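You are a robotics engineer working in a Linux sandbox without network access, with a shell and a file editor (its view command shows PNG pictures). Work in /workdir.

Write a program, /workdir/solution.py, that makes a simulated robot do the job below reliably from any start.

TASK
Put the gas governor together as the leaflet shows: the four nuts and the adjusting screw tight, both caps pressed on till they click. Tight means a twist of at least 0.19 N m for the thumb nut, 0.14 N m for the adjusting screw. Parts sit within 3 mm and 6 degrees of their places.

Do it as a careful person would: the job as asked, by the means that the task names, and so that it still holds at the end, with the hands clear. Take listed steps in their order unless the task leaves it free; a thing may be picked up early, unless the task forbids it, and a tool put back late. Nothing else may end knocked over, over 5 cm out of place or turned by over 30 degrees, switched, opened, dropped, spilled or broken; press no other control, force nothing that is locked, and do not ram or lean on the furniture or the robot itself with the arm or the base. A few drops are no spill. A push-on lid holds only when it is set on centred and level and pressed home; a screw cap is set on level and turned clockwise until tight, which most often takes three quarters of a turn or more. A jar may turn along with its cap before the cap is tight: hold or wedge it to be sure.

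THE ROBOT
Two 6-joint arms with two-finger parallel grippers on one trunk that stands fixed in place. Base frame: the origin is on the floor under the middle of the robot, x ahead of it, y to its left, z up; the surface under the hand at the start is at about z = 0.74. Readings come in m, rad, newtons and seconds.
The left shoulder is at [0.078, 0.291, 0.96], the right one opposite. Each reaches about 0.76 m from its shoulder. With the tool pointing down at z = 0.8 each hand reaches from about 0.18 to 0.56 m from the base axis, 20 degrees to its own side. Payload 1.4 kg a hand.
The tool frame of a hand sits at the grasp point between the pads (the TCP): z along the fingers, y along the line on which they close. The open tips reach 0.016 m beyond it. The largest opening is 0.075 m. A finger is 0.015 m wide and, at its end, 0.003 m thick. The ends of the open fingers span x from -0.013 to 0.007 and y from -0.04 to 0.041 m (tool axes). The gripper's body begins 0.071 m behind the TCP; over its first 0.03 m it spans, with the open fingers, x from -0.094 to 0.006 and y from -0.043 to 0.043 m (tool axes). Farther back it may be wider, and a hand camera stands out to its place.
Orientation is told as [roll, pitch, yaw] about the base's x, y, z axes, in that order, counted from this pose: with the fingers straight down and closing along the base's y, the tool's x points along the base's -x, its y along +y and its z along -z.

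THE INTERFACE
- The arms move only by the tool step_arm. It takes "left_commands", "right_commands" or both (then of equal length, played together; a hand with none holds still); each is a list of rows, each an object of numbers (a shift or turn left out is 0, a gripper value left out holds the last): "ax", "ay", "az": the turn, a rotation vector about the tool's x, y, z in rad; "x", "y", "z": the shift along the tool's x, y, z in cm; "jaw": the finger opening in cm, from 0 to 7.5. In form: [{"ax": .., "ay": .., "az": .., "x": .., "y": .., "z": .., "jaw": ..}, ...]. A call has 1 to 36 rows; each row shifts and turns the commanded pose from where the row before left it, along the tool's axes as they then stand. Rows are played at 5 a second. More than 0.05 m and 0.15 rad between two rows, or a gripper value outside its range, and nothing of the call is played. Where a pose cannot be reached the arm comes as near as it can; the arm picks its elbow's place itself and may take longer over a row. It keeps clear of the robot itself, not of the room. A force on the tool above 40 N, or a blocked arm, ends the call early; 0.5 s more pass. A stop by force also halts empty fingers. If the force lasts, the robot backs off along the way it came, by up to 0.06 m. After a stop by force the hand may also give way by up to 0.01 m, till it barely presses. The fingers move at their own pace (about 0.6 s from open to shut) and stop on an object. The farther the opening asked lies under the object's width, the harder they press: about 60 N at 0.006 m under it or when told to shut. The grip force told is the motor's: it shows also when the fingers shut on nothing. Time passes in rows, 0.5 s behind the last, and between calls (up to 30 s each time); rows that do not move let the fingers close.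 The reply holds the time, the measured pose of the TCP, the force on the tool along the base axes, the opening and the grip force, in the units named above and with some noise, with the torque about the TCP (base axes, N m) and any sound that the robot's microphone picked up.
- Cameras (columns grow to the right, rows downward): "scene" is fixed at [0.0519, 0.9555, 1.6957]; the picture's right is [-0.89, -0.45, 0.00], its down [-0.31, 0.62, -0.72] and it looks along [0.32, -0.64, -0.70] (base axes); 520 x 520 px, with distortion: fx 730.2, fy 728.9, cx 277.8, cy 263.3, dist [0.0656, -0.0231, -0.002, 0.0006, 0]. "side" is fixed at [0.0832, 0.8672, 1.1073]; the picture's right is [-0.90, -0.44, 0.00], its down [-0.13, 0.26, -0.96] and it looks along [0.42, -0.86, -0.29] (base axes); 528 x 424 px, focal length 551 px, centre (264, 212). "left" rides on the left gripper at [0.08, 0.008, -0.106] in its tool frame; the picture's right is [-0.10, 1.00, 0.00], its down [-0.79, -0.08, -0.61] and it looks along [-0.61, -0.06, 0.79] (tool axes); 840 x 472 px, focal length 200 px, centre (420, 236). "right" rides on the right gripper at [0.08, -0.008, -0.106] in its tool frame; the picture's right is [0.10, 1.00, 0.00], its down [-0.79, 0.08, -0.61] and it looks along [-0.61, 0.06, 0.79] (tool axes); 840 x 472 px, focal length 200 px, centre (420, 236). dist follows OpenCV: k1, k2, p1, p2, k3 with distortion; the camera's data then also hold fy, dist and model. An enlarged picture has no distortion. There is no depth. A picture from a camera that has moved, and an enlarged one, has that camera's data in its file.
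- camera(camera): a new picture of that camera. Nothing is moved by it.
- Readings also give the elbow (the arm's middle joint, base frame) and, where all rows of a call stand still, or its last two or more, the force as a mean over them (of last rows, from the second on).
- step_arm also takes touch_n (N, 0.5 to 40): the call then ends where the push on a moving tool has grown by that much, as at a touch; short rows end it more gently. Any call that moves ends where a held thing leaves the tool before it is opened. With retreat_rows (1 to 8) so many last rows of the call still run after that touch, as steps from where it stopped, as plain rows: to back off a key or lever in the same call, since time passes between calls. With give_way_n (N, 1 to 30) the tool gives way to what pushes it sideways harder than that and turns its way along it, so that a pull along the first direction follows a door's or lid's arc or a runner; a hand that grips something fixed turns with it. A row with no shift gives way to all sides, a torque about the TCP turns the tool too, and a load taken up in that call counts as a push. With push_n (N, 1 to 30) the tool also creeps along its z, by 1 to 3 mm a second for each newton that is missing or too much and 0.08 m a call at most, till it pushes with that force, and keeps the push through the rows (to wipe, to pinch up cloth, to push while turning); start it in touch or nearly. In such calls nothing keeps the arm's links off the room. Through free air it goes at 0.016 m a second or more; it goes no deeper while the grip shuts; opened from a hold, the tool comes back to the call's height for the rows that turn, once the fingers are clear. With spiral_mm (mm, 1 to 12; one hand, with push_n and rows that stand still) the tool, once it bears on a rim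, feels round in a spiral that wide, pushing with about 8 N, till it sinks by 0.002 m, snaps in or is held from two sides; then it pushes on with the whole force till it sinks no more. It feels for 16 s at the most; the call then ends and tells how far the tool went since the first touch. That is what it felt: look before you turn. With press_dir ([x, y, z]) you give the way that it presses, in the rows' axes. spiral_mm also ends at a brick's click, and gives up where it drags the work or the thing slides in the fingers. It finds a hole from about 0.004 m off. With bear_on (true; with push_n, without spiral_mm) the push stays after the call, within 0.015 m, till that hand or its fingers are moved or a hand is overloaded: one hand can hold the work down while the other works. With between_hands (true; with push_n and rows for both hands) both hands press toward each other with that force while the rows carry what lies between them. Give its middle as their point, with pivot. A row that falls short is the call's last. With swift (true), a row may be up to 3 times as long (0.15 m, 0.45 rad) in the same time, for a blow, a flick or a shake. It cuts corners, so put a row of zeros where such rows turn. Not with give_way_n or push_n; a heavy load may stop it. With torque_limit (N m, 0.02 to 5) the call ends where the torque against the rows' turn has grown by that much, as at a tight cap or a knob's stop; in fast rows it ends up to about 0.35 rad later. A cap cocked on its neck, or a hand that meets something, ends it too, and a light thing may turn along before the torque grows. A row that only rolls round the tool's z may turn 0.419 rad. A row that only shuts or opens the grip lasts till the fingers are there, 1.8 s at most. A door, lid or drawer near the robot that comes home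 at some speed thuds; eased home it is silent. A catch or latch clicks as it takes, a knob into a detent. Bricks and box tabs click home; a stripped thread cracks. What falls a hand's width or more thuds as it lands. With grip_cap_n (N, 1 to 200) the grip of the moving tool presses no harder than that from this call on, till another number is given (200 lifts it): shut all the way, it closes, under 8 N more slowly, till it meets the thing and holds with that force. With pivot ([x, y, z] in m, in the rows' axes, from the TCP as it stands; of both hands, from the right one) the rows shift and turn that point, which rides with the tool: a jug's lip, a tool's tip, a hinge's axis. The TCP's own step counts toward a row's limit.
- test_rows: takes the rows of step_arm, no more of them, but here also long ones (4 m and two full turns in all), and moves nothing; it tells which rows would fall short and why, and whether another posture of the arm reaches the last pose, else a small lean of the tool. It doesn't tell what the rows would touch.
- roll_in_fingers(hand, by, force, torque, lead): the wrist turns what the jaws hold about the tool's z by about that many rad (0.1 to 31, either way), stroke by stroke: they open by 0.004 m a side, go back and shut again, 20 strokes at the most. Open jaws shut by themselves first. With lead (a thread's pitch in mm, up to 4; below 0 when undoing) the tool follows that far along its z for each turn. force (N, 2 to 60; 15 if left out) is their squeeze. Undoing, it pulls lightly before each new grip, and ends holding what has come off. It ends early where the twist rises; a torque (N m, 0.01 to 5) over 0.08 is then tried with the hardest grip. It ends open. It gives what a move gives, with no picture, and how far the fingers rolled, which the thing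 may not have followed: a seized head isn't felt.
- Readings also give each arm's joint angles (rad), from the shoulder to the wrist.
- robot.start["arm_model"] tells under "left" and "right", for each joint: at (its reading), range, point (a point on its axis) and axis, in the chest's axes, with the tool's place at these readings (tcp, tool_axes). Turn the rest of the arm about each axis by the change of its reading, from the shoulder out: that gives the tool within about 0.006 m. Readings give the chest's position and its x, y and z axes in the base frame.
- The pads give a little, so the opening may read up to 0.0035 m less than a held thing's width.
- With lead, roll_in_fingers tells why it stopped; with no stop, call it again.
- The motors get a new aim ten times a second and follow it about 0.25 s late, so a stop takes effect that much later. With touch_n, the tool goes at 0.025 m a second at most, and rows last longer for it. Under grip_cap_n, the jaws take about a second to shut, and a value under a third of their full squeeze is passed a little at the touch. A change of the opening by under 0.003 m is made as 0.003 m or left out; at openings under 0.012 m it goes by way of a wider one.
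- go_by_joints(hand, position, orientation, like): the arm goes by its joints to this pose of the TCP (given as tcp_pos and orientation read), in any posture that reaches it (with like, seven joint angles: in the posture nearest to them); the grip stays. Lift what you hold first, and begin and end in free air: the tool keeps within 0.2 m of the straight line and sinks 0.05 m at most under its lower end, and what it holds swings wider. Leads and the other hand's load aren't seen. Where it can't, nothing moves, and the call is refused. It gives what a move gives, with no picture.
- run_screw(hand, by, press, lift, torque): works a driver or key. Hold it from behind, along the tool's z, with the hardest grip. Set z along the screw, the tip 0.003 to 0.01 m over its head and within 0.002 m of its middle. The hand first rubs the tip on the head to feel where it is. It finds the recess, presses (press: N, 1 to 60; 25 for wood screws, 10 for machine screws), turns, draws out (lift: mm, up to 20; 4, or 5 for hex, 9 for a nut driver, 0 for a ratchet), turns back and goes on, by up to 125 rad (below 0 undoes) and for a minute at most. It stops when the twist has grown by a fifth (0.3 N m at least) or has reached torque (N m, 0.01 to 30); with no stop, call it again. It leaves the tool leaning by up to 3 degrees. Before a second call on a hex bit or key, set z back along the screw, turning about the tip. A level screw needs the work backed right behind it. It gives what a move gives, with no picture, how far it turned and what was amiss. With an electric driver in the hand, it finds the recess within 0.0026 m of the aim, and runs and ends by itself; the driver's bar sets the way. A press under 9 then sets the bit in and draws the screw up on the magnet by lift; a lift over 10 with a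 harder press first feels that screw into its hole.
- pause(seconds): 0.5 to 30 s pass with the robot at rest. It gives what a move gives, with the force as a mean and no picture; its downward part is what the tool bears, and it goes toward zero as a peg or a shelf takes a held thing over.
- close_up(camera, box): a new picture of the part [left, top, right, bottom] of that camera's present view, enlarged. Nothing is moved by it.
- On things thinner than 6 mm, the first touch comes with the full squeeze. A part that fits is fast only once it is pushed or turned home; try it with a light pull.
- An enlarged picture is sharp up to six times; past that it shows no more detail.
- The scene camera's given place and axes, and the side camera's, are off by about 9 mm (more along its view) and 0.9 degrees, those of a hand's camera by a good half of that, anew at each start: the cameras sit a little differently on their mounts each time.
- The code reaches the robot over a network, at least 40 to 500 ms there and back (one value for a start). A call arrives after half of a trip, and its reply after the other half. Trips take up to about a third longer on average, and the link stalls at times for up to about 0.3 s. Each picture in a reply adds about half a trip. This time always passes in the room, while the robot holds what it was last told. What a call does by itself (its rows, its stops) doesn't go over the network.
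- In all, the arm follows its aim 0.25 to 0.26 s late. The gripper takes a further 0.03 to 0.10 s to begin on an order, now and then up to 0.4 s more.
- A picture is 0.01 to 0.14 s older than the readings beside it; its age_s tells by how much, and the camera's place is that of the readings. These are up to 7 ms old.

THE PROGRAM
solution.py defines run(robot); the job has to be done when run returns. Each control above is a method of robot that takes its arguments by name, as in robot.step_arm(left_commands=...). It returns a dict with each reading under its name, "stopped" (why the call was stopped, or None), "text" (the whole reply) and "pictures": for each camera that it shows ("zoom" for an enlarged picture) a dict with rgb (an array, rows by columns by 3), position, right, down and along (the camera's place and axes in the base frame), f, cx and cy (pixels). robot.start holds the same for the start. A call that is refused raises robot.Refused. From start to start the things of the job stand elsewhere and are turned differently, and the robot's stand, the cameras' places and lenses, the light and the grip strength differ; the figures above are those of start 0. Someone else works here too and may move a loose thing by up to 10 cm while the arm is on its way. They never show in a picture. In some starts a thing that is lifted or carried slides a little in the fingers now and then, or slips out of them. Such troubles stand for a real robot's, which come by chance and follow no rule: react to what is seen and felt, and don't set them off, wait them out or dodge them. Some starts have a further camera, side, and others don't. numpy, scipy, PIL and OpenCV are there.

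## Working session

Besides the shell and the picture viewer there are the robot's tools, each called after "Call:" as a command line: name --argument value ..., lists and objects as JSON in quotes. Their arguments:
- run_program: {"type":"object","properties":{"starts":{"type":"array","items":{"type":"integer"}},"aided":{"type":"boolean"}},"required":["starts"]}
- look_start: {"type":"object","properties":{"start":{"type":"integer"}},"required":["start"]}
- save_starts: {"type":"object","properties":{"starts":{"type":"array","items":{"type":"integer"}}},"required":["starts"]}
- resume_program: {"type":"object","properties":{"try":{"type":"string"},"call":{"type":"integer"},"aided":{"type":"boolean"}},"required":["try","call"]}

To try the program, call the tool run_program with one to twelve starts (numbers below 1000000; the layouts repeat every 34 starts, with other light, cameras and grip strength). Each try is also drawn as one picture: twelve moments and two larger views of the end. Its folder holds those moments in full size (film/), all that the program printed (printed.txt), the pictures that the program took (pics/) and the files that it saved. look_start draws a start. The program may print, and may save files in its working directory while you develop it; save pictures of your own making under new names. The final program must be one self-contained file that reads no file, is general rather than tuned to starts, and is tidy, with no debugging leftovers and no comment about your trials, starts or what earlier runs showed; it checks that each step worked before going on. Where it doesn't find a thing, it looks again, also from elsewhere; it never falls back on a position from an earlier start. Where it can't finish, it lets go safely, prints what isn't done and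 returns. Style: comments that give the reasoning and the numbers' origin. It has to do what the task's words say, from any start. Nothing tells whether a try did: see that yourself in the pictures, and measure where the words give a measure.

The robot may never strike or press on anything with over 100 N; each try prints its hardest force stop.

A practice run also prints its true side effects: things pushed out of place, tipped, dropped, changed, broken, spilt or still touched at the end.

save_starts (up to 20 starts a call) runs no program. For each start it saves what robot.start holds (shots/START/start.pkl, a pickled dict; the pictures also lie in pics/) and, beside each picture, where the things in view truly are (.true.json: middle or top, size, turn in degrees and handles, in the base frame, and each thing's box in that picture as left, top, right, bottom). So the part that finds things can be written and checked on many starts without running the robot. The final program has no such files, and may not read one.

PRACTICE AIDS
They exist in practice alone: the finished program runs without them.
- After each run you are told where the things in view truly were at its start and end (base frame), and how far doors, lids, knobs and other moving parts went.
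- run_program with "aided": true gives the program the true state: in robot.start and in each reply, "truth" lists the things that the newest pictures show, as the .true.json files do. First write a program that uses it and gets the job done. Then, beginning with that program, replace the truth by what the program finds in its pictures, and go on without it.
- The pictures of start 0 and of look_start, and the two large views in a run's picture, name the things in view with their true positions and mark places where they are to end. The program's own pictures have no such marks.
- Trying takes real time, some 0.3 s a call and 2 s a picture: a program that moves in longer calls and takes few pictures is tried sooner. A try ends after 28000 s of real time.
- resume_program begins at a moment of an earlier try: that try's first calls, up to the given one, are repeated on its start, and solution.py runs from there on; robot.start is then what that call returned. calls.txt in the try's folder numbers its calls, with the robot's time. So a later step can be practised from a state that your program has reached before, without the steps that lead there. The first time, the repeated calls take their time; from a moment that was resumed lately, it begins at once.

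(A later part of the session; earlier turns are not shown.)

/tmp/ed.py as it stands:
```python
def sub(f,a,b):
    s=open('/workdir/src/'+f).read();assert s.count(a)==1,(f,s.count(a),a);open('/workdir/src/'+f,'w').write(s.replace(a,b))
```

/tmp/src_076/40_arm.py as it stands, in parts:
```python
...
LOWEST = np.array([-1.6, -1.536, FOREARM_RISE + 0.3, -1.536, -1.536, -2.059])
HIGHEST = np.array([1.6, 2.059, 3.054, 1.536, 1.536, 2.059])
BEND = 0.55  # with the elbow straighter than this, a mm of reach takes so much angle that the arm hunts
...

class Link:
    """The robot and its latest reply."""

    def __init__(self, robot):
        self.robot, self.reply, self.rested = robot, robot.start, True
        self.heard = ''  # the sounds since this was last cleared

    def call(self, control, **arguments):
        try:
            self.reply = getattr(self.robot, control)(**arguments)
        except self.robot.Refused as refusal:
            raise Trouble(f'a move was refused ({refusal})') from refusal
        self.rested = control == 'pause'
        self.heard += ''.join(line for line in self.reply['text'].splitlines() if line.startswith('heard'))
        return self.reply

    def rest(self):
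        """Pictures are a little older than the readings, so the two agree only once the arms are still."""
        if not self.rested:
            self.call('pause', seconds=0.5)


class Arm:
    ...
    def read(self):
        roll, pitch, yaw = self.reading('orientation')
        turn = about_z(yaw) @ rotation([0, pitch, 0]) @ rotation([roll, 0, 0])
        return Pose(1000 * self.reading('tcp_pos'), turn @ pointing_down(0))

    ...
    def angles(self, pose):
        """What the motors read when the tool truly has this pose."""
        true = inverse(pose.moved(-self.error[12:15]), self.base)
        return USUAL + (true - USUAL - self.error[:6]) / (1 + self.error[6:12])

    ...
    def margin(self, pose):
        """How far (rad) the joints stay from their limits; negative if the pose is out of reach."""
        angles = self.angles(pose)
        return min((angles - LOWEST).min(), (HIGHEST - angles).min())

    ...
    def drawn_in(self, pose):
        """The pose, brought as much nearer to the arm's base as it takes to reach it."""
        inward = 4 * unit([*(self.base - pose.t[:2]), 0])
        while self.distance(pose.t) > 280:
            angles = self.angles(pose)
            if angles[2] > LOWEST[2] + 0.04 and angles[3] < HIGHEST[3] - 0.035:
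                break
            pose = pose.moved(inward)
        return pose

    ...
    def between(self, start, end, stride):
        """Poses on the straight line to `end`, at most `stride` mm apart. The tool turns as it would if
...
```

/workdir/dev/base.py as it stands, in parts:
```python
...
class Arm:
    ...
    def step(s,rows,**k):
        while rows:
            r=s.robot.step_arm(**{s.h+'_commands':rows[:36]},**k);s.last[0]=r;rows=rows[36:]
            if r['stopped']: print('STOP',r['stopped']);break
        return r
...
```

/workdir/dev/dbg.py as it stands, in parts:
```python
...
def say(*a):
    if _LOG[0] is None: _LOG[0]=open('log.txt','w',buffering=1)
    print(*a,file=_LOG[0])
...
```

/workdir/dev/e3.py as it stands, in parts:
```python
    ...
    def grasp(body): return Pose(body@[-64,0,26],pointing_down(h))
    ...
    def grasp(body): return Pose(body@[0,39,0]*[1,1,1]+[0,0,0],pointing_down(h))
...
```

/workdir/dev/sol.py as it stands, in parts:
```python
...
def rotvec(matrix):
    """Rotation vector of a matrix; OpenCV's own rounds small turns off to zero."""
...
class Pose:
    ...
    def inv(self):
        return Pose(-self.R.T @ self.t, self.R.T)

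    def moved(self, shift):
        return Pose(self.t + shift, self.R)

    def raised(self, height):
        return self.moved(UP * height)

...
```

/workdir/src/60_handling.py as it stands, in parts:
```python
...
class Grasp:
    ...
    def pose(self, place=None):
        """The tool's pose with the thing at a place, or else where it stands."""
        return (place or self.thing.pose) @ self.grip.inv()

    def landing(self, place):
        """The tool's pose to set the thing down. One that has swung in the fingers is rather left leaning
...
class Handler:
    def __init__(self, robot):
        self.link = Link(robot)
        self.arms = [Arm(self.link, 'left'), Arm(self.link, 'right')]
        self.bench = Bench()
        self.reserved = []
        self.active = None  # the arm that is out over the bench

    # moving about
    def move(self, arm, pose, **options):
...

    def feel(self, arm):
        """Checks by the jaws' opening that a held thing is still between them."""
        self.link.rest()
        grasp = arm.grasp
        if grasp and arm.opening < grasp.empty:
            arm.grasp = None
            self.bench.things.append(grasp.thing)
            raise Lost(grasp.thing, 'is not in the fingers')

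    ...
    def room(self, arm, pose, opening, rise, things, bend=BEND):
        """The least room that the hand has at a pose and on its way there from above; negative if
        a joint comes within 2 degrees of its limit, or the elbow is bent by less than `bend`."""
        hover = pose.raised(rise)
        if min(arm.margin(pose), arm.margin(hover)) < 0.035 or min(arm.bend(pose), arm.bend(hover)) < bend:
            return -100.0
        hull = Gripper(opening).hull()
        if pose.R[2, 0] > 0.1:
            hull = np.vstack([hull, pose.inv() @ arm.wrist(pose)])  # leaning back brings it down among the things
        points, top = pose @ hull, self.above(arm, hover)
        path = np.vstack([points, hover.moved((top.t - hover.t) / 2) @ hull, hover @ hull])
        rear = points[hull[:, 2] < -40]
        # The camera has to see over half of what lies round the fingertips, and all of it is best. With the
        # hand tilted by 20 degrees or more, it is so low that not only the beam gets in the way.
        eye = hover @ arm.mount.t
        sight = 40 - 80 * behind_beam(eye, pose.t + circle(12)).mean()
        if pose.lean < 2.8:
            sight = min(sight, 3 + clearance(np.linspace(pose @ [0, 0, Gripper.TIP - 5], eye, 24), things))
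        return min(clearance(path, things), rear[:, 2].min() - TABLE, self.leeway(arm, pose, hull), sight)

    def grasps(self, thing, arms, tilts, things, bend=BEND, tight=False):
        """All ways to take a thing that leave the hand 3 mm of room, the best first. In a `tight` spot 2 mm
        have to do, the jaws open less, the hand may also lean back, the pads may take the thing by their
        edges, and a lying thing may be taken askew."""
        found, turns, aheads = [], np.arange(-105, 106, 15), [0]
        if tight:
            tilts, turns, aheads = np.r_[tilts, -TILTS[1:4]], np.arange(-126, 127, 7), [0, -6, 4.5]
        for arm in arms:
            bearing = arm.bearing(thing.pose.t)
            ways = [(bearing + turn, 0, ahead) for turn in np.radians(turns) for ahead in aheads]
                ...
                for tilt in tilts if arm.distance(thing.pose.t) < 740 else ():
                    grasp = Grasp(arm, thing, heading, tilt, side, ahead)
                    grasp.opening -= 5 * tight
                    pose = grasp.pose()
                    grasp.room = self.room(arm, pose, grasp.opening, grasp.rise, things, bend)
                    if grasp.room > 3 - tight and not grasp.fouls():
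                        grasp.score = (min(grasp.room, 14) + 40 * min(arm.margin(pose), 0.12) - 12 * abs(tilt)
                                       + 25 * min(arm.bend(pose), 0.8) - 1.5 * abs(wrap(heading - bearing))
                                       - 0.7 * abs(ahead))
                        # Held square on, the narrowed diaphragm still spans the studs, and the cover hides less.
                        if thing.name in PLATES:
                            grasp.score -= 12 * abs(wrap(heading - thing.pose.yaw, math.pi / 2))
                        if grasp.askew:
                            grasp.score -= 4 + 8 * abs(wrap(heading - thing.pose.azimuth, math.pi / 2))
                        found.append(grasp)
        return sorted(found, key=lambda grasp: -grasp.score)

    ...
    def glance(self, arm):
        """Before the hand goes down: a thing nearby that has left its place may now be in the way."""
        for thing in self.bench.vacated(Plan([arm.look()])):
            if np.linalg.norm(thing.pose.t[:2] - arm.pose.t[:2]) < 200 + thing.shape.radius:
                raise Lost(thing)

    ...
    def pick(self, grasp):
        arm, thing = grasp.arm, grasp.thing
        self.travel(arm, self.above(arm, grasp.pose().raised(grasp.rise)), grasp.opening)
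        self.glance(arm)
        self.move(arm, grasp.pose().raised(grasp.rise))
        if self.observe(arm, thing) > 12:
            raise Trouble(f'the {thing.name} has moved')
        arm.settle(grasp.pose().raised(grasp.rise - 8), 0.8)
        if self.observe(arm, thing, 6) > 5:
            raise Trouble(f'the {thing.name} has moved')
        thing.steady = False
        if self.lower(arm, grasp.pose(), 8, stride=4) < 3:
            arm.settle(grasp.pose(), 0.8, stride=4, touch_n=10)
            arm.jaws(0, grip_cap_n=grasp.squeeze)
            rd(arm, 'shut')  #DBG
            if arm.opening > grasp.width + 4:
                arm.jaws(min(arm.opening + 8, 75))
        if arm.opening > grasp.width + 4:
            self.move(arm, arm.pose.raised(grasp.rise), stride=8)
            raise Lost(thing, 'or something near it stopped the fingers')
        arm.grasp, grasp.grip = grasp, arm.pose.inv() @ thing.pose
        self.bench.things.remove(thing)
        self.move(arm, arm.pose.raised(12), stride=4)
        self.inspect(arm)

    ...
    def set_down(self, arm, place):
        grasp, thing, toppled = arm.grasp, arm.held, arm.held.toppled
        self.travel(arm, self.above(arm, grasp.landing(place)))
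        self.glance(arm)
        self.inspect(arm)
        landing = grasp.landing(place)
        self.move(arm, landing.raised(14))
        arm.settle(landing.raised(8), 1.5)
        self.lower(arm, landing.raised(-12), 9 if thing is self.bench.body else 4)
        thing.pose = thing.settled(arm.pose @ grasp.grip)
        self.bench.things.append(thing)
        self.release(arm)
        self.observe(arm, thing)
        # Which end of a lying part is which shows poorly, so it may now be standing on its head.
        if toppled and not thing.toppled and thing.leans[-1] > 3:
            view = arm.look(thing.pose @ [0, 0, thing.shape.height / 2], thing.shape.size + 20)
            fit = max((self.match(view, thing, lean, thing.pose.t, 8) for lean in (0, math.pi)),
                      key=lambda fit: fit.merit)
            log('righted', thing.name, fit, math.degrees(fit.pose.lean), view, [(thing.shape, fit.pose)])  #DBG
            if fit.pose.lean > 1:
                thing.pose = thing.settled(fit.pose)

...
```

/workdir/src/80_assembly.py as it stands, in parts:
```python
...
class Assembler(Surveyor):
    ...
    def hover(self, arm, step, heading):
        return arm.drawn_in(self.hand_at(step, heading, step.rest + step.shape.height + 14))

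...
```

```bash
cd /workdir; diff -r src /tmp/src_076 && echo same; python3 - <<'EOF'
exec(open('/tmp/ed.py').read())
sub('40_arm.py','''

class Link:
''','''

def to_highest(angles):
    """How far the angles are below their upper limits. The wrist's pitch stops following short of its range,
    the more so the straighter the elbow is: at 1.5 rad with that at 1.1, and at 1.4 with it at 0.65."""
    left = HIGHEST - angles
    left[3] = min(left[3], 1.26 + 0.22 * angles[2] - angles[3])
    return left


class Link:
''')
sub('40_arm.py',"return min((angles - LOWEST).min(), (HIGHEST - angles).min())","return min((angles - LOWEST).min(), to_highest(angles).min())")
sub('40_arm.py',"angles[3] < HIGHEST[3] - 0.035:","to_highest(angles)[3] > 0.035:")
sub('60_handling.py','''        self.reserved = []
''','''        self.reserved = []
        self.failed = []  # the tool's poses at which it did not get a thing
''')
sub('60_handling.py','''    def feel(self, arm):
''','''    def descend(self, arm, pose):
        """Comes down among the things in calls of 45 mm, as each makes up for how far the last has strayed."""
        for stage in arm.between(arm.pose, pose, 45):
            self.move(arm, stage)
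            if np.linalg.norm(arm.pose.t - stage.t) > 7: say('  strayed', arm.name, stage.t, arm.pose.t - stage.t, arm.angles(stage)[2:4])  #DBG

    def feel(self, arm):
''')
sub('60_handling.py','''        path = np.vstack([points, hover.moved((top.t - hover.t) / 2) @ hull, hover @ hull])
''','''        path = np.vstack([points] + [hover.moved((top.t - hover.t) * part) @ hull for part in (0, 1 / 3, 2 / 3)])
''')
sub('60_handling.py','''                                       - 0.7 * abs(ahead))
''','''                                       - 0.7 * abs(ahead) - 4 * self.failures(pose))
''')
sub('60_handling.py','''    def grasps(self, thing, arms, tilts, things, bend=BEND, tight=False):
''','''    def failures(self, pose):
        """How often a grasp much like this has failed. What was in its way may be so again."""
        steps = [pose.inv() @ other for other in self.failed]
        return sum(np.linalg.norm(step.t) < 15 and np.linalg.norm(rotvec(step.R)) < 0.4 for step in steps)

    def grasps(self, thing, arms, tilts, things, bend=BEND, tight=False):
''')
sub('60_handling.py','''        self.glance(arm)
        self.move(arm, grasp.pose().raised(grasp.rise))
''','''        self.glance(arm)
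        self.failed.append(grasp.pose())  # until the fingers have shut on it
        self.descend(arm, grasp.pose().raised(grasp.rise))
''')
sub('60_handling.py','''        arm.grasp, grasp.grip = grasp, arm.pose.inv() @ thing.pose
''','''        self.failed.pop()
        arm.grasp, grasp.grip = grasp, arm.pose.inv() @ thing.pose
''')
sub('60_handling.py',"        self.move(arm, landing.raised(14))\n","        self.descend(arm, landing.raised(14))\n")
EOF
python3 dev/build.py dev/dbg.py dev/main.py; sed -n 55,90p src/70_survey.py; sed -n 130,160p src/70_survey.py; sed -n 55,125p src/80_assembly.py; sed -n 150,170p src/80_assembly.py
```

```text
same
        fits = [locate(view, self.bench.body.shape, standing(spot), half + 5, [30, 30, 5, 0.01, 0.01, 0.1],
                       yaws=np.radians(np.arange(0, 180, 7.5)), keep=1, level=True)
                for spot in spots if view.within(view.project(standing(spot).t), -30)
                and np.linalg.norm(spot - view.camera.t[:2]) < 1.8 * (view.camera.t[2] - TABLE)]
        return max([fit for fit in fits if fit.shown > 200], key=lambda fit: fit.support, default=Fit(None, 0, 0))

    def calibrate_arm(self, arm, fixed):
        """Looks at the body from all round, and fits the arm's error to that. The first arm also settles
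        where the body stands; for the second one that is `fixed`. Returns scores for its quarter turns."""
        body, sightings, scores = self.bench.body, {}, np.zeros(4)
        arm.error = 0 * arm.error
        for sight in SIGHTS * 2:  # one that fails is tried again when the others have narrowed the search
            distance, bearing, height, twist = sight
            place = arm.base + distance * np.array([math.cos(bearing), arm.side * math.sin(bearing)])
            middle = body.pose @ [0, 0, 30]
            pose = arm.drawn_in(arm.aimed(np.array([*place, height]), middle, twist))
            if sight in sightings or arm.margin(pose) < 0:
                continue
            self.travel(arm, pose, 75)
            doubt = (1.2, 0.8, 0.4)[min(len(sightings), 2)]
            view = arm.look(middle, 75 + 55 * doubt)
            fit = Fit(None, 0.0, 0)
            for roll in (0, 0.07, -0.07):  # the picture may also be turned about the line of sight
                start = Pose(middle, rotation(roll * unit(middle - view.camera.t))) @ body.pose.moved(-middle)
                near = locate(view, body.shape, start, 70 * doubt, FREE, yaws=body.shape.yaws(0.2 * doubt),
                              ranges=1 + np.arange(-5, 6) * 0.03 * doubt, keep=3)
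                fit = max(fit, refine(view, body.shape, near.pose, FREE, reach=3), key=lambda fit: fit.support)
                if fit.support > 0.62:
                    break
            log('calibrate', arm.name, fit, fit.pose.t - body.pose.t)  #DBG
            if fit.support > 0.5:
                before = arm.error
                sighting = arm.read, view.camera.inv() @ fit.pose
                pose, misfit = arm.calibrate([*sightings.values(), sighting], body.pose, fixed)
                if misfit.max() > 6:  # in units of the joints' play
                    arm.error = before
        if arm:
            camera = arm.camera(arm.read, arm.error)
            around = spot + [[x, y, z] for x in (-radius, radius) for y in (-radius, radius) for z in (0, radius)]
            seen = camera.inv() @ around
            # In the picture's upper half, as the fingers fill the lower one.
            shown = np.all(abs(seen[:, :2]) < seen[:, 2:] * [1.3, 1.1]) and np.all(seen[:, 1] < -0.13 * seen[:, 2])
            near = np.linalg.norm(spot[:2] - camera.t[:2]) < 190 and camera.t[2] < TABLE + 280
            if shown and near and not behind_beam(camera.t, rim, 5).any() and not screened(camera.t):
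                return arm
        arm, hull = min(self.arms, key=lambda arm: arm.distance(spot)), Gripper(75).hull()
        for fussy, rise, turn, back in itertools.product((True, False), (168, 205, 250, 300),
                                                         (0, 0.8, -0.8, 1.5, -1.5), (95, 30)):
            place = spot + about_z(arm.bearing(spot) + turn) @ [-back, 0, self.bench.ceiling() - TABLE + rise]
            pose = arm.drawn_in(arm.aimed(place, spot))
            pose = arm.drawn_in(arm.aimed(pose @ arm.mount.t, spot))
            eye = pose @ arm.mount.t
            # The chart rounds off the furniture's corners by 23 mm.
            if (arm.margin(pose) > 0 and self.leeway(arm, pose, hull) > 30
                    and not behind_beam(eye, rim, 5).any() and not (fussy and screened(eye))):
                if rise > 168 or turn or back < 95: say('  face', spot[:2], rise, turn, back)  #DBG
                self.travel(arm, pose, 75)
                return arm
        say('  no view of', spot[:2])  #DBG
        return None

    def examine(self, spot, things, radius):
        """Notes the pose of that one of these missing things, if any, which stands at a spot."""
        arm = self.face(spot, radius)
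        if not arm:
            return
        view = arm.look(spot + 0.4 * radius * UP, 1.4 * radius + 15)
        for step in self.done:
            shape = shape.plus(step.shape, (*step.at, step.seat))
        return shape

    # where to work

    def hand_at(self, step, heading, tips, site=None):
        return Pose((site or self.bench.body.pose) @ [*step.at, tips + Gripper.TIP], pointing_down(heading))

    def hover(self, arm, step, heading):
        return arm.drawn_in(self.hand_at(step, heading, step.rest + step.shape.height + 14))

    def swing(self, arm, step, site=None):
        """The longest run of headings, clockwise, at which this hand has room for a step."""
        site = site or self.bench.body.pose
        # Off the middle, the hand's back has to miss the cover's tube.
        things = [Thing('cover', site.raised(48))] if any(step.at) else []
        longest = run = []
        for heading in arm.bearing(site.t) + np.radians(np.arange(126, -127, -3)):
            pose = self.hand_at(step, heading, step.tips, site)
            room = self.room(arm, pose, step.width + 8, step.entry - step.rest + 10, things)
            run = run + [heading] if room > 3.5 else []
            longest = max(longest, run, key=len)
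        return longest

    def workers(self, step):
        """The arms that can do a step, each with its swing. A cramped one is left out if the other is not."""
        swings = {arm: self.swing(arm, step) for arm in self.arms}
        most = max(map(len, swings.values()))
        if most <= step.headings / 2:
            raise Trouble(f'no hand has room to fit the {step.name}')
        least = max(min(step.headings, most - 1), 0.4 * most if any(step.at) else 0)
        return {arm: swing for arm, swing in swings.items() if len(swing) > least}

    def suits(self, site, spare):
        """Whether all steps can be done there, with `spare` more headings than they should have."""
        return all(any(len(self.swing(arm, step, site)) > step.headings + spare for arm in self.arms)
                   for step in reversed(self.steps))

    def sites(self):
        """Likely poses for the governor, each with the things that stand in the way. Those that take
        the fewest things moved or passed from arm to arm come first."""
        body, bench = self.bench.body, self.bench
        parts = bench.others(body)
        places = np.array([part.pose.t[:2] for part in parts]).reshape(-1, 2)
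        found = []
        for spot in np.mgrid[300:460:12, -500:501:12].reshape(2, -1).T.astype(float):
            near = [arm for arm in self.arms if arm.distance(spot) < 435]
            if bench.on_mat[Plan.cells(spot)] < 85 or bench.unblocked[Plan.cells(spot)] < 165:
                continue
            far = np.all([np.linalg.norm(places - arm.base, axis=1) > 470 for arm in near], 0)
            # An arm cannot turn a nut that points straight at it. So a side faces the arm that works
            # alone, or the middle between the two; the nipple faces neither.
            facings = [arm.bearing(spot) for arm in near if 300 < arm.distance(spot) < 395] + [0.0] * (len(near) > 1)
            for yaw in [facing + k * math.pi / 2 for facing in facings for k in (0, 1, -1)]:
                if (standing(spot, yaw) @ np.insert(STUDS, 2, 0, 1))[:, 0].min() < BEAM[1, 0] + 107:
                    continue
                gaps = Thing('body', standing(spot, yaw)).gaps(parts)
                cost = ((far | (gaps < 24)).sum() + np.clip(45 - gaps, 0, 21).sum() / 60
                        + np.linalg.norm(spot - body.pose.t[:2]) / 300)
                found.append((cost, standing(spot, yaw), [part for part, gap in zip(parts, gaps) if gap < 24]))
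        return [site[1:] for site in sorted(found, key=lambda site: site[0])]

    def arrange(self):
        """Takes one step toward a better site: moves a part out of its way, or else the body onto it.
        Returns whether there was any such step."""
        body = self.bench.body
        grasps = self.grasps(body, self.arms, TILTS, self.bench.others(body), 0.0)[:40]
        fast = self.bench.pinned()  # and parts for which no other place was found
        for site, in_the_way in self.sites():
            things = self.bench.others(body, *in_the_way)
        def tool(height):
            yaw = heading - heading_of(grasp.grip.inv())
            if step.shape.symmetry:
                yaw += wrap(body.pose.yaw - yaw, step.shape.symmetry)
            return grasp.pose(Pose(body.pose @ [*step.at, height], about_z(yaw)))

        # A square part hides most of the governor, which is then first measured from 110 mm to the side.
        aside = np.zeros(3)
        if step.shape.symmetry:
            aside = max((110 * side * tool(0).R[:, 1] for side in (1, -1)),
                        key=lambda shift: min(arm.margin(tool(step.entry + 8).moved(shift)), 0.1) + shift[0] / 5000)
        for misses in PECKS:
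            self.travel(arm, self.above(arm, tool(step.entry + 8).moved(aside)))
            self.inspect(arm)
            for _ in range(4):  # each fit is held back a little by the last height
                if self.observe(arm, body) < (1 if step.shape.symmetry else 5):
                    break
            self.review(arm)
            self.travel(arm, tool(step.entry + 10))
            self.inspect(arm)
            for _ in range(3):
```

Call:
run_program --starts '[215,220,222,32,2,5,8,13,21,24,27,29]' --aided true

```text
start 215: the program ran to its end; ended at 2221 s after 1477 calls; force stops 0; side effects: none; picture: runs/081_start215/film.png
truly, at the start (base frame, m): governor body middle [0.538, -0.13, 0.775], turned 159.0 degrees; filter ring middle [0.341, 0.322, 0.756], turned -119.0 degrees; valve spindle middle [0.309, 0.128, 0.762], turned 11.0 degrees; diaphragm middle [0.534, 0.193, 0.75], turned 155.0 degrees; spring middle [0.393, 0.161, 0.759], turned -136.0 degrees; spring button middle [0.42, 0.069, 0.747], turned 36.0 degrees; governor cover middle [0.361, -0.198, 0.775], turned -144.0 degrees; thumb nut middle [0.347, 0.004, 0.746], turned 104.0 degrees; thumb nut middle [0.571, -0.437, 0.746], turned -6.0 degrees; thumb nut middle [0.46, -0.384, 0.746], turned 62.0 degrees; thumb nut middle [0.44, -0.315, 0.746], turned -176.0 degrees; adjusting screw middle [0.633, -0.289, 0.752], turned -157.0 degrees; dust cap middle [0.57, 0.031, 0.753], turned 174.0 degrees; test point cap middle [0.434, -0.013, 0.749], turned 123.0 degrees; swirl disc middle [0.495, 0.62, 0.791], turned -90.0 degrees; swirl disc rest middle [0.495, 0.62, 0.745], turned -90.0 degrees
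truly, at the end (base frame, m): governor body middle [0.345, -0.023, 0.775], turned 90.0 degrees; filter ring middle [0.345, -0.023, 0.768], turned -175.0 degrees; valve spindle middle [0.346, -0.023, 0.774], turned -8.0 degrees; diaphragm middle [0.346, -0.023, 0.796], turned -89.0 degrees; spring middle [0.346, -0.022, 0.819], turned -166.0 degrees; spring button middle [0.346, -0.022, 0.84], turned 17.0 degrees; governor cover middle [0.346, -0.023, 0.823], turned -90.0 degrees; thumb nut middle [0.306, -0.062, 0.8], turned -111.0 degrees; thumb nut middle [0.384, 0.016, 0.8], turned -89.0 degrees; thumb nut middle [0.384, -0.062, 0.8], turned 16.0 degrees; thumb nut middle [0.306, 0.016, 0.8], turned -87.0 degrees; adjusting screw middle [0.346, -0.023, 0.861], turned -114.0 degrees; dust cap middle [0.346, -0.023, 0.865], turned 76.0 degrees; test point cap middle [0.345, 0.041, 0.792], turned -110.0 degrees; swirl disc middle [0.495, 0.62, 0.791], turned -90.0 degrees; swirl disc rest middle [0.495, 0.62, 0.745], turned -90.0 degrees
The thumb nut is tight at 0.32 N m.
The thumb nut is tight at 0.31 N m.
The thumb nut is tight at 0.36 N m.
The thumb nut is tight at 0.37 N m.
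The adjusting screw is tight at 0.32 N m.
The test point cap has clicked.
The dust cap has clicked.

start 220: the program ran to its end; ended at 2987 s after 1904 calls; force stops 0; side effects: none; picture: runs/081_start220/film.png
truly, at the start (base frame, m): governor body middle [0.575, -0.03, 0.775], turned 170.0 degrees; filter ring middle [0.553, 0.184, 0.756], turned -93.0 degrees; valve spindle middle [0.441, 0.169, 0.762], turned 67.0 degrees; diaphragm middle [0.378, 0.008, 0.75], turned -94.0 degrees; spring middle [0.653, 0.077, 0.759], turned -59.0 degrees; spring button middle [0.585, 0.083, 0.747], turned 172.0 degrees; governor cover middle [0.536, -0.213, 0.775], turned 96.0 degrees; thumb nut middle [0.323, -0.197, 0.746], turned -53.0 degrees; thumb nut middle [0.397, -0.144, 0.746], turned -145.0 degrees; thumb nut middle [0.409, -0.089, 0.746], turned -137.0 degrees; thumb nut middle [0.337, -0.147, 0.746], turned -154.0 degrees; adjusting screw middle [0.617, -0.298, 0.752], turned -89.0 degrees; dust cap middle [0.448, -0.38, 0.753], turned -30.0 degrees; test point cap middle [0.525, 0.136, 0.749], turned -160.0 degrees; swirl disc middle [0.495, 0.62, 0.791], turned -90.0 degrees; swirl disc rest middle [0.495, 0.62, 0.745], turned -90.0 degrees
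truly, at the end (base frame, m): governor body middle [0.445, -0.247, 0.775], turned 6.0 degrees; filter ring middle [0.445, -0.247, 0.768], turned -167.0 degrees; valve spindle middle [0.445, -0.247, 0.774], turned -4.0 degrees; diaphragm middle [0.445, -0.247, 0.796], turned -84.0 degrees; spring middle [0.445, -0.247, 0.819], turned -118.0 degrees; governor cover middle [0.445, -0.248, 0.823], turned 96.0 degrees; thumb nut middle [0.48, -0.205, 0.8], turned -85.0 degrees; thumb nut middle [0.402, -0.213, 0.8], turned -10.0 degrees; thumb nut middle [0.488, -0.282, 0.8], turned 115.0 degrees; thumb nut middle [0.411, -0.29, 0.8], turned 56.0 degrees; adjusting screw middle [0.445, -0.248, 0.861], turned -108.0 degrees; dust cap middle [0.445, -0.248, 0.865], turned -8.0 degrees; test point cap middle [0.509, -0.241, 0.792], turned 136.0 degrees; swirl disc middle [0.495, 0.62, 0.791], turned -90.0 degrees; swirl disc rest middle [0.495, 0.62, 0.745], turned -90.0 degrees; ignition electrode middle [0.543, 0.72, 0.795], turned 0.0 degrees
Trying again, as the body is not in the fingers.
Trying again, as the body is not in the fingers.
The thumb nut is tight at 0.35 N m.
The thumb nut is tight at 0.35 N m.
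Trying again, as the thumb nut is not in the fingers.
The thumb nut is tight at 0.34 N m.
The thumb nut is tight at 0.35 N m.
The adjusting screw is tight at 0.32 N m.
The test point cap has clicked.
The dust cap has clicked.

start 222: the program ran to its end; ended at 848 s after 543 calls; force stops 0; side effects: none; picture: runs/081_start222/film.png
truly, at the start (base frame, m): governor body middle [0.513, 0.154, 0.775], turned -91.0 degrees; filter ring middle [0.409, 0.045, 0.756], turned 26.0 degrees; valve spindle middle [0.305, 0.518, 0.762], turned 162.0 degrees; diaphragm middle [0.535, 0.431, 0.75], turned 174.0 degrees; spring middle [0.384, 0.22, 0.759], turned 121.0 degrees; spring button middle [0.511, 0.297, 0.747], turned 149.0 degrees; governor cover middle [0.317, 0.351, 0.775], turned 144.0 degrees; thumb nut middle [0.27, -0.031, 0.746], turned -161.0 degrees; thumb nut middle [0.545, -0.029, 0.746], turned 113.0 degrees; thumb nut middle [0.613, 0.118, 0.746], turned 72.0 degrees; thumb nut middle [0.416, -0.042, 0.746], turned 147.0 degrees; adjusting screw middle [0.394, -0.131, 0.752], turned -76.0 degrees; dust cap middle [0.506, -0.207, 0.753], turned 87.0 degrees; test point cap middle [0.377, 0.468, 0.749], turned 122.0 degrees
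truly, at the end (base frame, m): governor body middle [0.349, 0.089, 0.775], turned -37.0 degrees; filter ring middle [0.819, -0.055, 0.758], turned 127.0 degrees; valve spindle middle [0.305, 0.518, 0.762], turned 162.0 degrees; diaphragm middle [0.535, 0.431, 0.75], turned 174.0 degrees; spring middle [0.384, 0.22, 0.759], turned 121.0 degrees; spring button middle [0.511, 0.297, 0.747], turned 149.0 degrees; governor cover middle [0.317, 0.351, 0.775], turned 144.0 degrees; thumb nut middle [0.262, -0.079, 0.746], turned -165.0 degrees; thumb nut middle [0.607, -0.048, 0.746], turned -104.0 degrees; thumb nut middle [0.613, 0.118, 0.746], turned 72.0 degrees; thumb nut middle [0.416, -0.042, 0.746], turned 147.0 degrees; adjusting screw middle [0.394, -0.131, 0.752], turned -76.0 degrees; dust cap middle [0.506, -0.207, 0.753], turned 87.0 degrees; test point cap middle [0.377, 0.468, 0.749], turned 122.0 degrees
Trying again, as the body is not in the fingers.
Trying again, as the filter ring is not where it was.

start 32: the program ran to its end; ended at 2650 s after 1700 calls; force stops 0; side effects: none; picture: runs/081_start32/film.png
truly, at the start (base frame, m): governor body middle [0.508, 0.072, 0.775], turned -2.0 degrees; filter ring middle [0.411, -0.055, 0.756], turned 93.0 degrees; valve spindle middle [0.619, -0.021, 0.762], turned -75.0 degrees; diaphragm middle [0.495, 0.237, 0.75], turned 3.0 degrees; spring middle [0.614, 0.317, 0.759], turned -156.0 degrees; spring button middle [0.321, 0.244, 0.747], turned 82.0 degrees; governor cover middle [0.546, -0.164, 0.775], turned 91.0 degrees; thumb nut middle [0.332, -0.116, 0.746], turned -135.0 degrees; thumb nut middle [0.37, 0.059, 0.746], turned 51.0 degrees; thumb nut middle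 [0.322, 0.013, 0.746], turned 6.0 degrees; thumb nut middle [0.569, -0.036, 0.746], turned -87.0 degrees; adjusting screw middle [0.331, -0.238, 0.752], turned 67.0 degrees; dust cap middle [0.537, -0.309, 0.753], turned -90.0 degrees; test point cap middle [0.61, 0.408, 0.749], turned 140.0 degrees; swirl disc middle [0.495, 0.72, 0.791], turned -90.0 degrees; swirl disc rest middle [0.495, 0.72, 0.745], turned -90.0 degrees
truly, at the end (base frame, m): governor body middle [0.408, 0.376, 0.775], turned 11.0 degrees; filter ring middle [0.408, 0.375, 0.768], turned -104.0 degrees; valve spindle middle [0.408, 0.376, 0.774], turned 8.0 degrees; diaphragm middle [0.408, 0.376, 0.796], turned 11.0 degrees; spring middle [0.408, 0.376, 0.819], turned -34.0 degrees; spring button middle [0.407, 0.376, 0.84], turned 105.0 degrees; governor cover middle [0.408, 0.376, 0.823], turned -79.0 degrees; thumb nut middle [0.363, 0.408, 0.8], turned 4.0 degrees; thumb nut middle [0.377, 0.331, 0.8], turned -33.0 degrees; thumb nut middle [0.439, 0.422, 0.8], turned 74.0 degrees; thumb nut middle [0.454, 0.345, 0.8], turned -96.0 degrees; adjusting screw middle [0.408, 0.376, 0.861], turned 165.0 degrees; dust cap middle [0.408, 0.376, 0.864], turned 95.0 degrees; test point cap middle [0.471, 0.388, 0.792], turned 108.0 degrees; swirl disc middle [0.495, 0.72, 0.791], turned -90.0 degrees; swirl disc rest middle [0.495, 0.72, 0.745], turned -90.0 degrees
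Trying again, as the spring is not in the fingers.
Trying again, as the spring has moved.
Trying again, as the cover has moved.
The thumb nut is tight at 0.38 N m.
The thumb nut is tight at 0.35 N m.
Trying again, as the thumb nut is not in the fingers.
The thumb nut is tight at 0.33 N m.
The thumb nut is tight at 0.38 N m.
The adjusting screw is tight at 0.31 N m.
The test point cap has clicked.
The dust cap has clicked.

start 2: the program ran to its end; ended at 1724 s after 1308 calls; force stops 0; side effects: none; picture: runs/081_start2/film.png
truly, at the start (base frame, m): governor body middle [0.487, 0.187, 0.775], turned -75.0 degrees; filter ring middle [0.258, 0.111, 0.756], turned -16.0 degrees; valve spindle middle [0.381, 0.211, 0.762], turned -169.0 degrees; diaphragm middle [0.518, 0.366, 0.75], turned 58.0 degrees; spring middle [0.418, 0.311, 0.759], turned 38.0 degrees; spring button middle [0.472, 0.488, 0.747], turned -24.0 degrees; governor cover middle [0.494, 0.004, 0.775], turned 39.0 degrees; thumb nut middle [0.305, -0.092, 0.746], turned -124.0 degrees; thumb nut middle [0.292, 0.398, 0.746], turned -112.0 degrees; thumb nut middle [0.293, 0.249, 0.746], turned -174.0 degrees; thumb nut middle [0.371, -0.036, 0.746], turned -164.0 degrees; adjusting screw middle [0.397, -0.221, 0.752], turned 154.0 degrees; dust cap middle [0.408, -0.148, 0.753], turned -19.0 degrees; test point cap middle [0.401, 0.504, 0.749], turned 107.0 degrees
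truly, at the end (base frame, m): governor body middle [0.328, 0.04, 0.775], turned 44.0 degrees; filter ring middle [0.329, 0.04, 0.768], turned -45.0 degrees; valve spindle middle [0.329, 0.04, 0.774], turned 155.0 degrees; diaphragm middle [0.328, 0.04, 0.796], turned -46.0 degrees; spring middle [0.329, 0.041, 0.819], turned -16.0 degrees; spring button middle [0.328, 0.04, 0.84], turned -101.0 degrees; governor cover middle [0.329, 0.04, 0.823], turned 44.0 degrees; thumb nut middle [0.384, 0.039, 0.8], turned 162.0 degrees; thumb nut middle [0.328, -0.015, 0.8], turned 101.0 degrees; thumb nut middle [0.329, 0.095, 0.8], turned -145.0 degrees; thumb nut middle [0.273, 0.04, 0.8], turned 145.0 degrees; adjusting screw middle [0.329, 0.04, 0.861], turned -167.0 degrees; dust cap middle [0.329, 0.04, 0.865], turned 9.0 degrees; test point cap middle [0.374, 0.085, 0.792], turned 119.0 degrees; swirl disc middle [0.395, 0.82, 0.791], turned -90.0 degrees
The thumb nut is tight at 0.31 N m.
The thumb nut is tight at 0.37 N m.
The thumb nut is tight at 0.32 N m.
The thumb nut is tight at 0.32 N m.
The adjusting screw is tight at 0.38 N m.
The test point cap has clicked.
The dust cap has clicked.

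start 5: the program ran to its end; ended at 1893 s after 1558 calls; force stops 0; side effects: none; picture: runs/081_start5/film.png
truly, at the start (base frame, m): governor body middle [0.55, -0.053, 0.775], turned 17.0 degrees; filter ring middle [0.411, 0.129, 0.756], turned 14.0 degrees; valve spindle middle [0.331, 0.251, 0.762], turned 90.0 degrees; diaphragm middle [0.597, 0.346, 0.75], turned 25.0 degrees; spring middle [0.427, -0.032, 0.759], turned -90.0 degrees; spring button middle [0.474, 0.175, 0.747], turned 38.0 degrees; governor cover middle [0.406, -0.317, 0.775], turned -86.0 degrees; thumb nut middle [0.375, 0.016, 0.746], turned -91.0 degrees; thumb nut middle [0.524, -0.164, 0.746], turned 37.0 degrees; thumb nut middle [0.632, -0.237, 0.746], turned 114.0 degrees; thumb nut middle [0.304, -0.02, 0.746], turned 117.0 degrees; adjusting screw middle [0.53, 0.104, 0.752], turned -108.0 degrees; dust cap middle [0.517, -0.232, 0.753], turned 75.0 degrees; test point cap middle [0.359, 0.14, 0.749], turned 130.0 degrees
truly, at the end (base frame, m): governor body middle [0.436, 0.318, 0.775], turned 89.0 degrees; filter ring middle [0.436, 0.318, 0.768], turned 43.0 degrees; valve spindle middle [0.436, 0.317, 0.774], turned 103.0 degrees; diaphragm middle [0.436, 0.318, 0.796], turned 90.0 degrees; spring middle [0.436, 0.318, 0.819], turned 45.0 degrees; spring button middle [0.436, 0.317, 0.84], turned 58.0 degrees; governor cover middle [0.436, 0.318, 0.823], turned 0.0 degrees; thumb nut middle [0.475, 0.278, 0.8], turned -126.0 degrees; thumb nut middle [0.397, 0.279, 0.8], turned -28.0 degrees; thumb nut middle [0.476, 0.356, 0.8], turned -156.0 degrees; thumb nut middle [0.398, 0.357, 0.8], turned -127.0 degrees; adjusting screw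 middle [0.436, 0.318, 0.861], turned 25.0 degrees; dust cap middle [0.436, 0.318, 0.864], turned -116.0 degrees; test point cap middle [0.437, 0.382, 0.792], turned -112.0 degrees; swirl disc middle [0.495, 0.62, 0.791], turned -90.0 degrees; swirl disc rest middle [0.495, 0.62, 0.745], turned -90.0 degrees
The thumb nut is tight at 0.31 N m.
The thumb nut is tight at 0.34 N m.
The thumb nut is tight at 0.36 N m.
The thumb nut is tight at 0.35 N m.
The adjusting screw is tight at 0.44 N m.
The test point cap has clicked.
The dust cap has clicked.

start 8: the program ran to its end; ended at 2020 s after 1424 calls; force stops 0; side effects: none; picture: runs/081_start8/film.png
truly, at the start (base frame, m): governor body middle [0.4, 0.416, 0.775], turned -32.0 degrees; filter ring middle [0.313, 0.202, 0.756], turned -93.0 degrees; valve spindle middle [0.268, 0.447, 0.762], turned 121.0 degrees; diaphragm middle [0.602, 0.477, 0.75], turned 75.0 degrees; spring middle [0.305, 0.276, 0.759], turned 86.0 degrees; spring button middle [0.33, 0.545, 0.747], turned 18.0 degrees; governor cover middle [0.502, -0.109, 0.775], turned 177.0 degrees; thumb nut middle [0.565, 0.072, 0.746], turned -32.0 degrees; thumb nut middle [0.552, 0.231, 0.746], turned -131.0 degrees; thumb nut middle [0.479, 0.077, 0.746], turned 119.0 degrees; thumb nut middle [0.395, 0.195, 0.746], turned 68.0 degrees; adjusting screw middle [0.342, 0.019, 0.752], turned -177.0 degrees; dust cap middle [0.387, -0.11, 0.753], turned -9.0 degrees; test point cap middle [0.542, 0.329, 0.749], turned 24.0 degrees
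truly, at the end (base frame, m): governor body middle [0.402, 0.415, 0.775], turned 17.0 degrees; filter ring middle [0.402, 0.416, 0.768], turned -55.0 degrees; valve spindle middle [0.401, 0.415, 0.774], turned 103.0 degrees; diaphragm middle [0.402, 0.415, 0.796], turned 107.0 degrees; spring middle [0.402, 0.416, 0.819], turned 109.0 degrees; governor cover middle [0.402, 0.416, 0.823], turned -73.0 degrees; thumb nut middle [0.451, 0.39, 0.8], turned -70.0 degrees; thumb nut middle [0.353, 0.441, 0.8], turned 61.0 degrees; thumb nut middle [0.376, 0.366, 0.8], turned 87.0 degrees; thumb nut middle [0.427, 0.464, 0.8], turned 116.0 degrees; adjusting screw middle [0.402, 0.416, 0.861], turned -114.0 degrees; dust cap middle [0.402, 0.416, 0.864], turned 78.0 degrees; test point cap middle [0.463, 0.434, 0.792], turned 126.0 degrees
The thumb nut is tight at 0.33 N m.
The thumb nut is tight at 0.33 N m.
The thumb nut is tight at 0.35 N m.
The thumb nut is tight at 0.32 N m.
The adjusting screw is tight at 0.31 N m.
The test point cap has clicked.
The dust cap has clicked.

start 13: the program ran to its end; ended at 2451 s after 1544 calls; force stops 0; side effects: none; picture: runs/081_start13/film.png
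truly, at the start (base frame, m): governor body middle [0.478, 0.166, 0.775], turned -88.0 degrees; filter ring middle [0.519, 0.513, 0.756], turned -24.0 degrees; valve spindle middle [0.37, 0.118, 0.762], turned 70.0 degrees; diaphragm middle [0.511, 0.352, 0.75], turned 106.0 degrees; spring middle [0.376, 0.395, 0.759], turned -82.0 degrees; spring button middle [0.283, 0.371, 0.747], turned 105.0 degrees; governor cover middle [0.543, -0.047, 0.775], turned 145.0 degrees; thumb nut middle [0.353, -0.008, 0.746], turned 119.0 degrees; thumb nut middle [0.292, 0.29, 0.746], turned 25.0 degrees; thumb nut middle [0.287, -0.157, 0.746], turned -101.0 degrees; thumb nut middle [0.266, 0.026, 0.746], turned -104.0 degrees; adjusting screw middle [0.623, 0.154, 0.752], turned -80.0 degrees; dust cap middle [0.552, -0.172, 0.753], turned 116.0 degrees; test point cap middle [0.425, 0.295, 0.749], turned 168.0 degrees
truly, at the end (base frame, m): governor body middle [0.431, 0.198, 0.775], turned -21.0 degrees; filter ring middle [0.43, 0.198, 0.768], turned 38.0 degrees; valve spindle middle [0.43, 0.199, 0.774], turned 83.0 degrees; diaphragm middle [0.43, 0.198, 0.796], turned 69.0 degrees; spring middle [0.429, 0.199, 0.819], turned -118.0 degrees; spring button middle [0.43, 0.198, 0.84], turned 39.0 degrees; governor cover middle [0.43, 0.198, 0.823], turned 159.0 degrees; thumb nut middle [0.408, 0.249, 0.8], turned -155.0 degrees; thumb nut middle [0.481, 0.221, 0.8], turned 41.0 degrees; thumb nut middle [0.453, 0.148, 0.8], turned 120.0 degrees; thumb nut middle [0.38, 0.176, 0.8], turned 167.0 degrees; adjusting screw middle [0.43, 0.198, 0.861], turned -100.0 degrees; dust cap middle [0.43, 0.198, 0.864], turned 178.0 degrees; test point cap middle [0.491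, 0.176, 0.792], turned 102.0 degrees
Trying again, as the thumb nut is not where it was.
Trying again, as the thumb nut is not in the fingers.
The thumb nut is tight at 0.34 N m.
The thumb nut is tight at 0.32 N m.
The thumb nut is tight at 0.41 N m.
The thumb nut is tight at 0.35 N m.
The adjusting screw is tight at 0.37 N m.
The test point cap has clicked.
The dust cap has clicked.

start 21: the program ran to its end; ended at 2044 s after 1535 calls; force stops 0; side effects: none; picture: runs/081_start21/film.png
truly, at the start (base frame, m): governor body middle [0.442, 0.208, 0.775], turned 99.0 degrees; filter ring middle [0.646, 0.512, 0.756], turned 27.0 degrees; valve spindle middle [0.532, 0.471, 0.762], turned 118.0 degrees; diaphragm middle [0.583, 0.336, 0.75], turned -91.0 degrees; spring middle [0.59, 0.449, 0.759], turned 58.0 degrees; spring button middle [0.427, 0.326, 0.747], turned -177.0 degrees; governor cover middle [0.506, 0.028, 0.775], turned 64.0 degrees; thumb nut middle [0.568, 0.177, 0.746], turned -99.0 degrees; thumb nut middle [0.381, -0.062, 0.746], turned 147.0 degrees; thumb nut middle [0.631, -0.058, 0.746], turned 97.0 degrees; thumb nut middle [0.563, -0.144, 0.746], turned 125.0 degrees; adjusting screw middle [0.651, -0.164, 0.752], turned -156.0 degrees; dust cap middle [0.396, 0.068, 0.753], turned 167.0 degrees; test point cap middle [0.379, 0.466, 0.749], turned -34.0 degrees; swirl disc middle [0.495, 0.82, 0.791], turned -90.0 degrees
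truly, at the end (base frame, m): governor body middle [0.432, 0.21, 0.775], turned -14.0 degrees; filter ring middle [0.431, 0.21, 0.768], turned 19.0 degrees; valve spindle middle [0.432, 0.21, 0.774], turned -175.0 degrees; diaphragm middle [0.432, 0.21, 0.796], turned -104.0 degrees; spring middle [0.432, 0.211, 0.819], turned 26.0 degrees; spring button middle [0.432, 0.21, 0.84], turned 161.0 degrees; governor cover middle [0.431, 0.21, 0.823], turned 76.0 degrees; thumb nut middle [0.385, 0.181, 0.8], turned 169.0 degrees; thumb nut middle [0.479, 0.238, 0.8], turned -78.0 degrees; thumb nut middle [0.46, 0.162, 0.8], turned 70.0 degrees; thumb nut middle [0.404, 0.257, 0.8], turned -118.0 degrees; adjusting screw middle [0.431, 0.21, 0.861], turned -94.0 degrees; dust cap middle [0.431, 0.21, 0.864], turned -175.0 degrees; test point cap middle [0.494, 0.194, 0.792], turned -76.0 degrees
The thumb nut is tight at 0.36 N m.
The thumb nut is tight at 0.35 N m.
The thumb nut is tight at 0.36 N m.
The thumb nut is tight at 0.33 N m.
The adjusting screw is tight at 0.28 N m.
The test point cap has clicked.
The dust cap has clicked.

start 24: the program ran to its end; ended at 2616 s after 1718 calls; force stops 0; side effects: none; picture: runs/081_start24/film.png
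truly, at the start (base frame, m): governor body middle [0.39, 0.018, 0.775], turned -59.0 degrees; filter ring middle [0.197, 0.456, 0.756], turned -123.0 degrees; valve spindle middle [0.269, 0.367, 0.762], turned 47.0 degrees; diaphragm middle [0.322, 0.572, 0.75], turned 154.0 degrees; spring middle [0.239, 0.126, 0.759], turned -90.0 degrees; spring button middle [0.412, 0.318, 0.747], turned -47.0 degrees; governor cover middle [0.537, 0.185, 0.775], turned -63.0 degrees; thumb nut middle [0.208, 0.068, 0.746], turned -143.0 degrees; thumb nut middle [0.61, -0.076, 0.746], turned 95.0 degrees; thumb nut middle [0.661, 0.059, 0.746], turned 109.0 degrees; thumb nut middle [0.439, 0.274, 0.746], turned -157.0 degrees; adjusting screw middle [0.411, 0.142, 0.752], turned -78.0 degrees; dust cap middle [0.493, -0.055, 0.753], turned 132.0 degrees; test point cap middle [0.215, 0.372, 0.749], turned 82.0 degrees; governor leaflet middle [0.59, 0.41, 0.873], turned -41.0 degrees
truly, at the end (base frame, m): governor body middle [0.392, 0.018, 0.775], turned -60.0 degrees; filter ring middle [0.392, 0.019, 0.768], turned -157.0 degrees; valve spindle middle [0.392, 0.018, 0.774], turned 6.0 degrees; diaphragm middle [0.392, 0.018, 0.796], turned 120.0 degrees; spring middle [0.392, 0.019, 0.819], turned -57.0 degrees; spring button middle [0.392, 0.019, 0.84], turned -62.0 degrees; governor cover middle [0.392, 0.018, 0.823], turned -60.0 degrees; thumb nut middle [0.445, 0.003, 0.8], turned 104.0 degrees; thumb nut middle [0.377, -0.035, 0.8], turned -21.0 degrees; thumb nut middle [0.406, 0.071, 0.8], turned 141.0 degrees; thumb nut middle [0.338, 0.032, 0.8], turned 27.0 degrees; adjusting screw middle [0.392, 0.018, 0.861], turned 77.0 degrees; dust cap middle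 [0.392, 0.018, 0.865], turned 162.0 degrees; test point cap middle [0.423, -0.038, 0.792], turned 127.0 degrees; governor leaflet middle [0.59, 0.41, 0.873], turned -41.0 degrees; parts bin middle [0.269, 0.75, 0.8], turned -49.0 degrees
Trying again, as the valve spindle is not where it was.
The thumb nut is tight at 0.37 N m.
The thumb nut is tight at 0.37 N m.
The thumb nut is tight at 0.36 N m.
Trying again, as the thumb nut is not in the fingers.
The thumb nut is tight at 0.35 N m.
Trying again, as the adjusting screw is not in the fingers.
The adjusting screw is tight at 0.36 N m.
The test point cap has clicked.
The dust cap has clicked.

start 27: the program ran to its end; ended at 2462 s after 1539 calls; force stops 0; side effects: none; picture: runs/081_start27/film.png
truly, at the start (base frame, m): governor body middle [0.565, 0.201, 0.775], turned 167.0 degrees; filter ring middle [0.589, 0.528, 0.756], turned -84.0 degrees; valve spindle middle [0.382, 0.127, 0.762], turned 130.0 degrees; diaphragm middle [0.494, 0.362, 0.75], turned -94.0 degrees; spring middle [0.308, 0.158, 0.759], turned -147.0 degrees; spring button middle [0.495, 0.566, 0.747], turned -74.0 degrees; governor cover middle [0.5, 0.005, 0.775], turned -12.0 degrees; thumb nut middle [0.325, -0.074, 0.746], turned 148.0 degrees; thumb nut middle [0.297, 0.07, 0.746], turned -13.0 degrees; thumb nut middle [0.656, -0.104, 0.746], turned -49.0 degrees; thumb nut middle [0.623, 0.028, 0.746], turned 11.0 degrees; adjusting screw middle [0.463, -0.101, 0.752], turned 23.0 degrees; dust cap middle [0.317, 0.003, 0.753], turned 74.0 degrees; test point cap middle [0.576, 0.374, 0.749], turned -113.0 degrees
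truly, at the end (base frame, m): governor body middle [0.447, 0.22, 0.775], turned -14.0 degrees; filter ring middle [0.446, 0.219, 0.768], turned -121.0 degrees; valve spindle middle [0.446, 0.22, 0.774], turned 144.0 degrees; diaphragm middle [0.446, 0.22, 0.796], turned -14.0 degrees; spring middle [0.445, 0.22, 0.819], turned -130.0 degrees; spring button middle [0.446, 0.22, 0.84], turned -14.0 degrees; governor cover middle [0.447, 0.22, 0.823], turned 75.0 degrees; thumb nut middle [0.399, 0.192, 0.8], turned 61.0 degrees; thumb nut middle [0.494, 0.248, 0.8], turned 45.0 degrees; thumb nut middle [0.475, 0.172, 0.8], turned -74.0 degrees; thumb nut middle [0.418, 0.267, 0.8], turned 82.0 degrees; adjusting screw middle [0.447, 0.22, 0.861], turned 80.0 degrees; dust cap middle [0.447, 0.22, 0.864], turned 111.0 degrees; test point cap middle [0.509, 0.204, 0.792], turned -31.0 degrees
The thumb nut is tight at 0.33 N m.
The thumb nut is tight at 0.46 N m.
The thumb nut is tight at 0.37 N m.
Trying again, as the thumb nut is not where it was.
The thumb nut is tight at 0.36 N m.
The adjusting screw is tight at 0.28 N m.
The test point cap has clicked.
The dust cap has clicked.

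start 29: the program ran to its end; ended at 1899 s after 1572 calls; force stops 0; side effects: none; picture: runs/081_start29/film.png
truly, at the start (base frame, m): governor body middle [0.533, 0.083, 0.775], turned -179.0 degrees; filter ring middle [0.634, -0.03, 0.756], turned -70.0 degrees; valve spindle middle [0.335, 0.113, 0.762], turned -28.0 degrees; diaphragm middle [0.609, 0.396, 0.75], turned -15.0 degrees; spring middle [0.357, 0.314, 0.759], turned 48.0 degrees; spring button middle [0.681, 0.094, 0.747], turned 68.0 degrees; governor cover middle [0.522, -0.091, 0.775], turned 34.0 degrees; thumb nut middle [0.602, 0.183, 0.746], turned 74.0 degrees; thumb nut middle [0.415, 0.225, 0.746], turned 29.0 degrees; thumb nut middle [0.329, -0.14, 0.746], turned -178.0 degrees; thumb nut middle [0.399, -0.104, 0.746], turned -161.0 degrees; adjusting screw middle [0.515, -0.255, 0.752], turned 169.0 degrees; dust cap middle [0.355, -0.204, 0.753], turned -118.0 degrees; test point cap middle [0.498, 0.363, 0.749], turned -179.0 degrees
truly, at the end (base frame, m): governor body middle [0.354, 0.005, 0.775], turned 0.0 degrees; filter ring middle [0.354, 0.006, 0.768], turned -24.0 degrees; valve spindle middle [0.354, 0.006, 0.774], turned -46.0 degrees; diaphragm middle [0.354, 0.005, 0.796], turned 0.0 degrees; spring middle [0.355, 0.005, 0.819], turned -5.0 degrees; spring button middle [0.355, 0.005, 0.84], turned 21.0 degrees; governor cover middle [0.355, 0.005, 0.823], turned 90.0 degrees; thumb nut middle [0.393, -0.034, 0.8], turned 2.0 degrees; thumb nut middle [0.394, 0.044, 0.8], turned 36.0 degrees; thumb nut middle [0.315, -0.034, 0.8], turned -164.0 degrees; thumb nut middle [0.316, 0.044, 0.8], turned -98.0 degrees; adjusting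 screw middle [0.355, 0.005, 0.861], turned -94.0 degrees; dust cap middle [0.355, 0.006, 0.865], turned -162.0 degrees; test point cap middle [0.418, 0.005, 0.792], turned 175.0 degrees
Trying again, as the valve spindle is not where it was.
The thumb nut is tight at 0.31 N m.
The thumb nut is tight at 0.33 N m.
The thumb nut is tight at 0.37 N m.
The thumb nut is tight at 0.39 N m.
The adjusting screw is tight at 0.38 N m.
The test point cap has clicked.
The dust cap has clicked.
```

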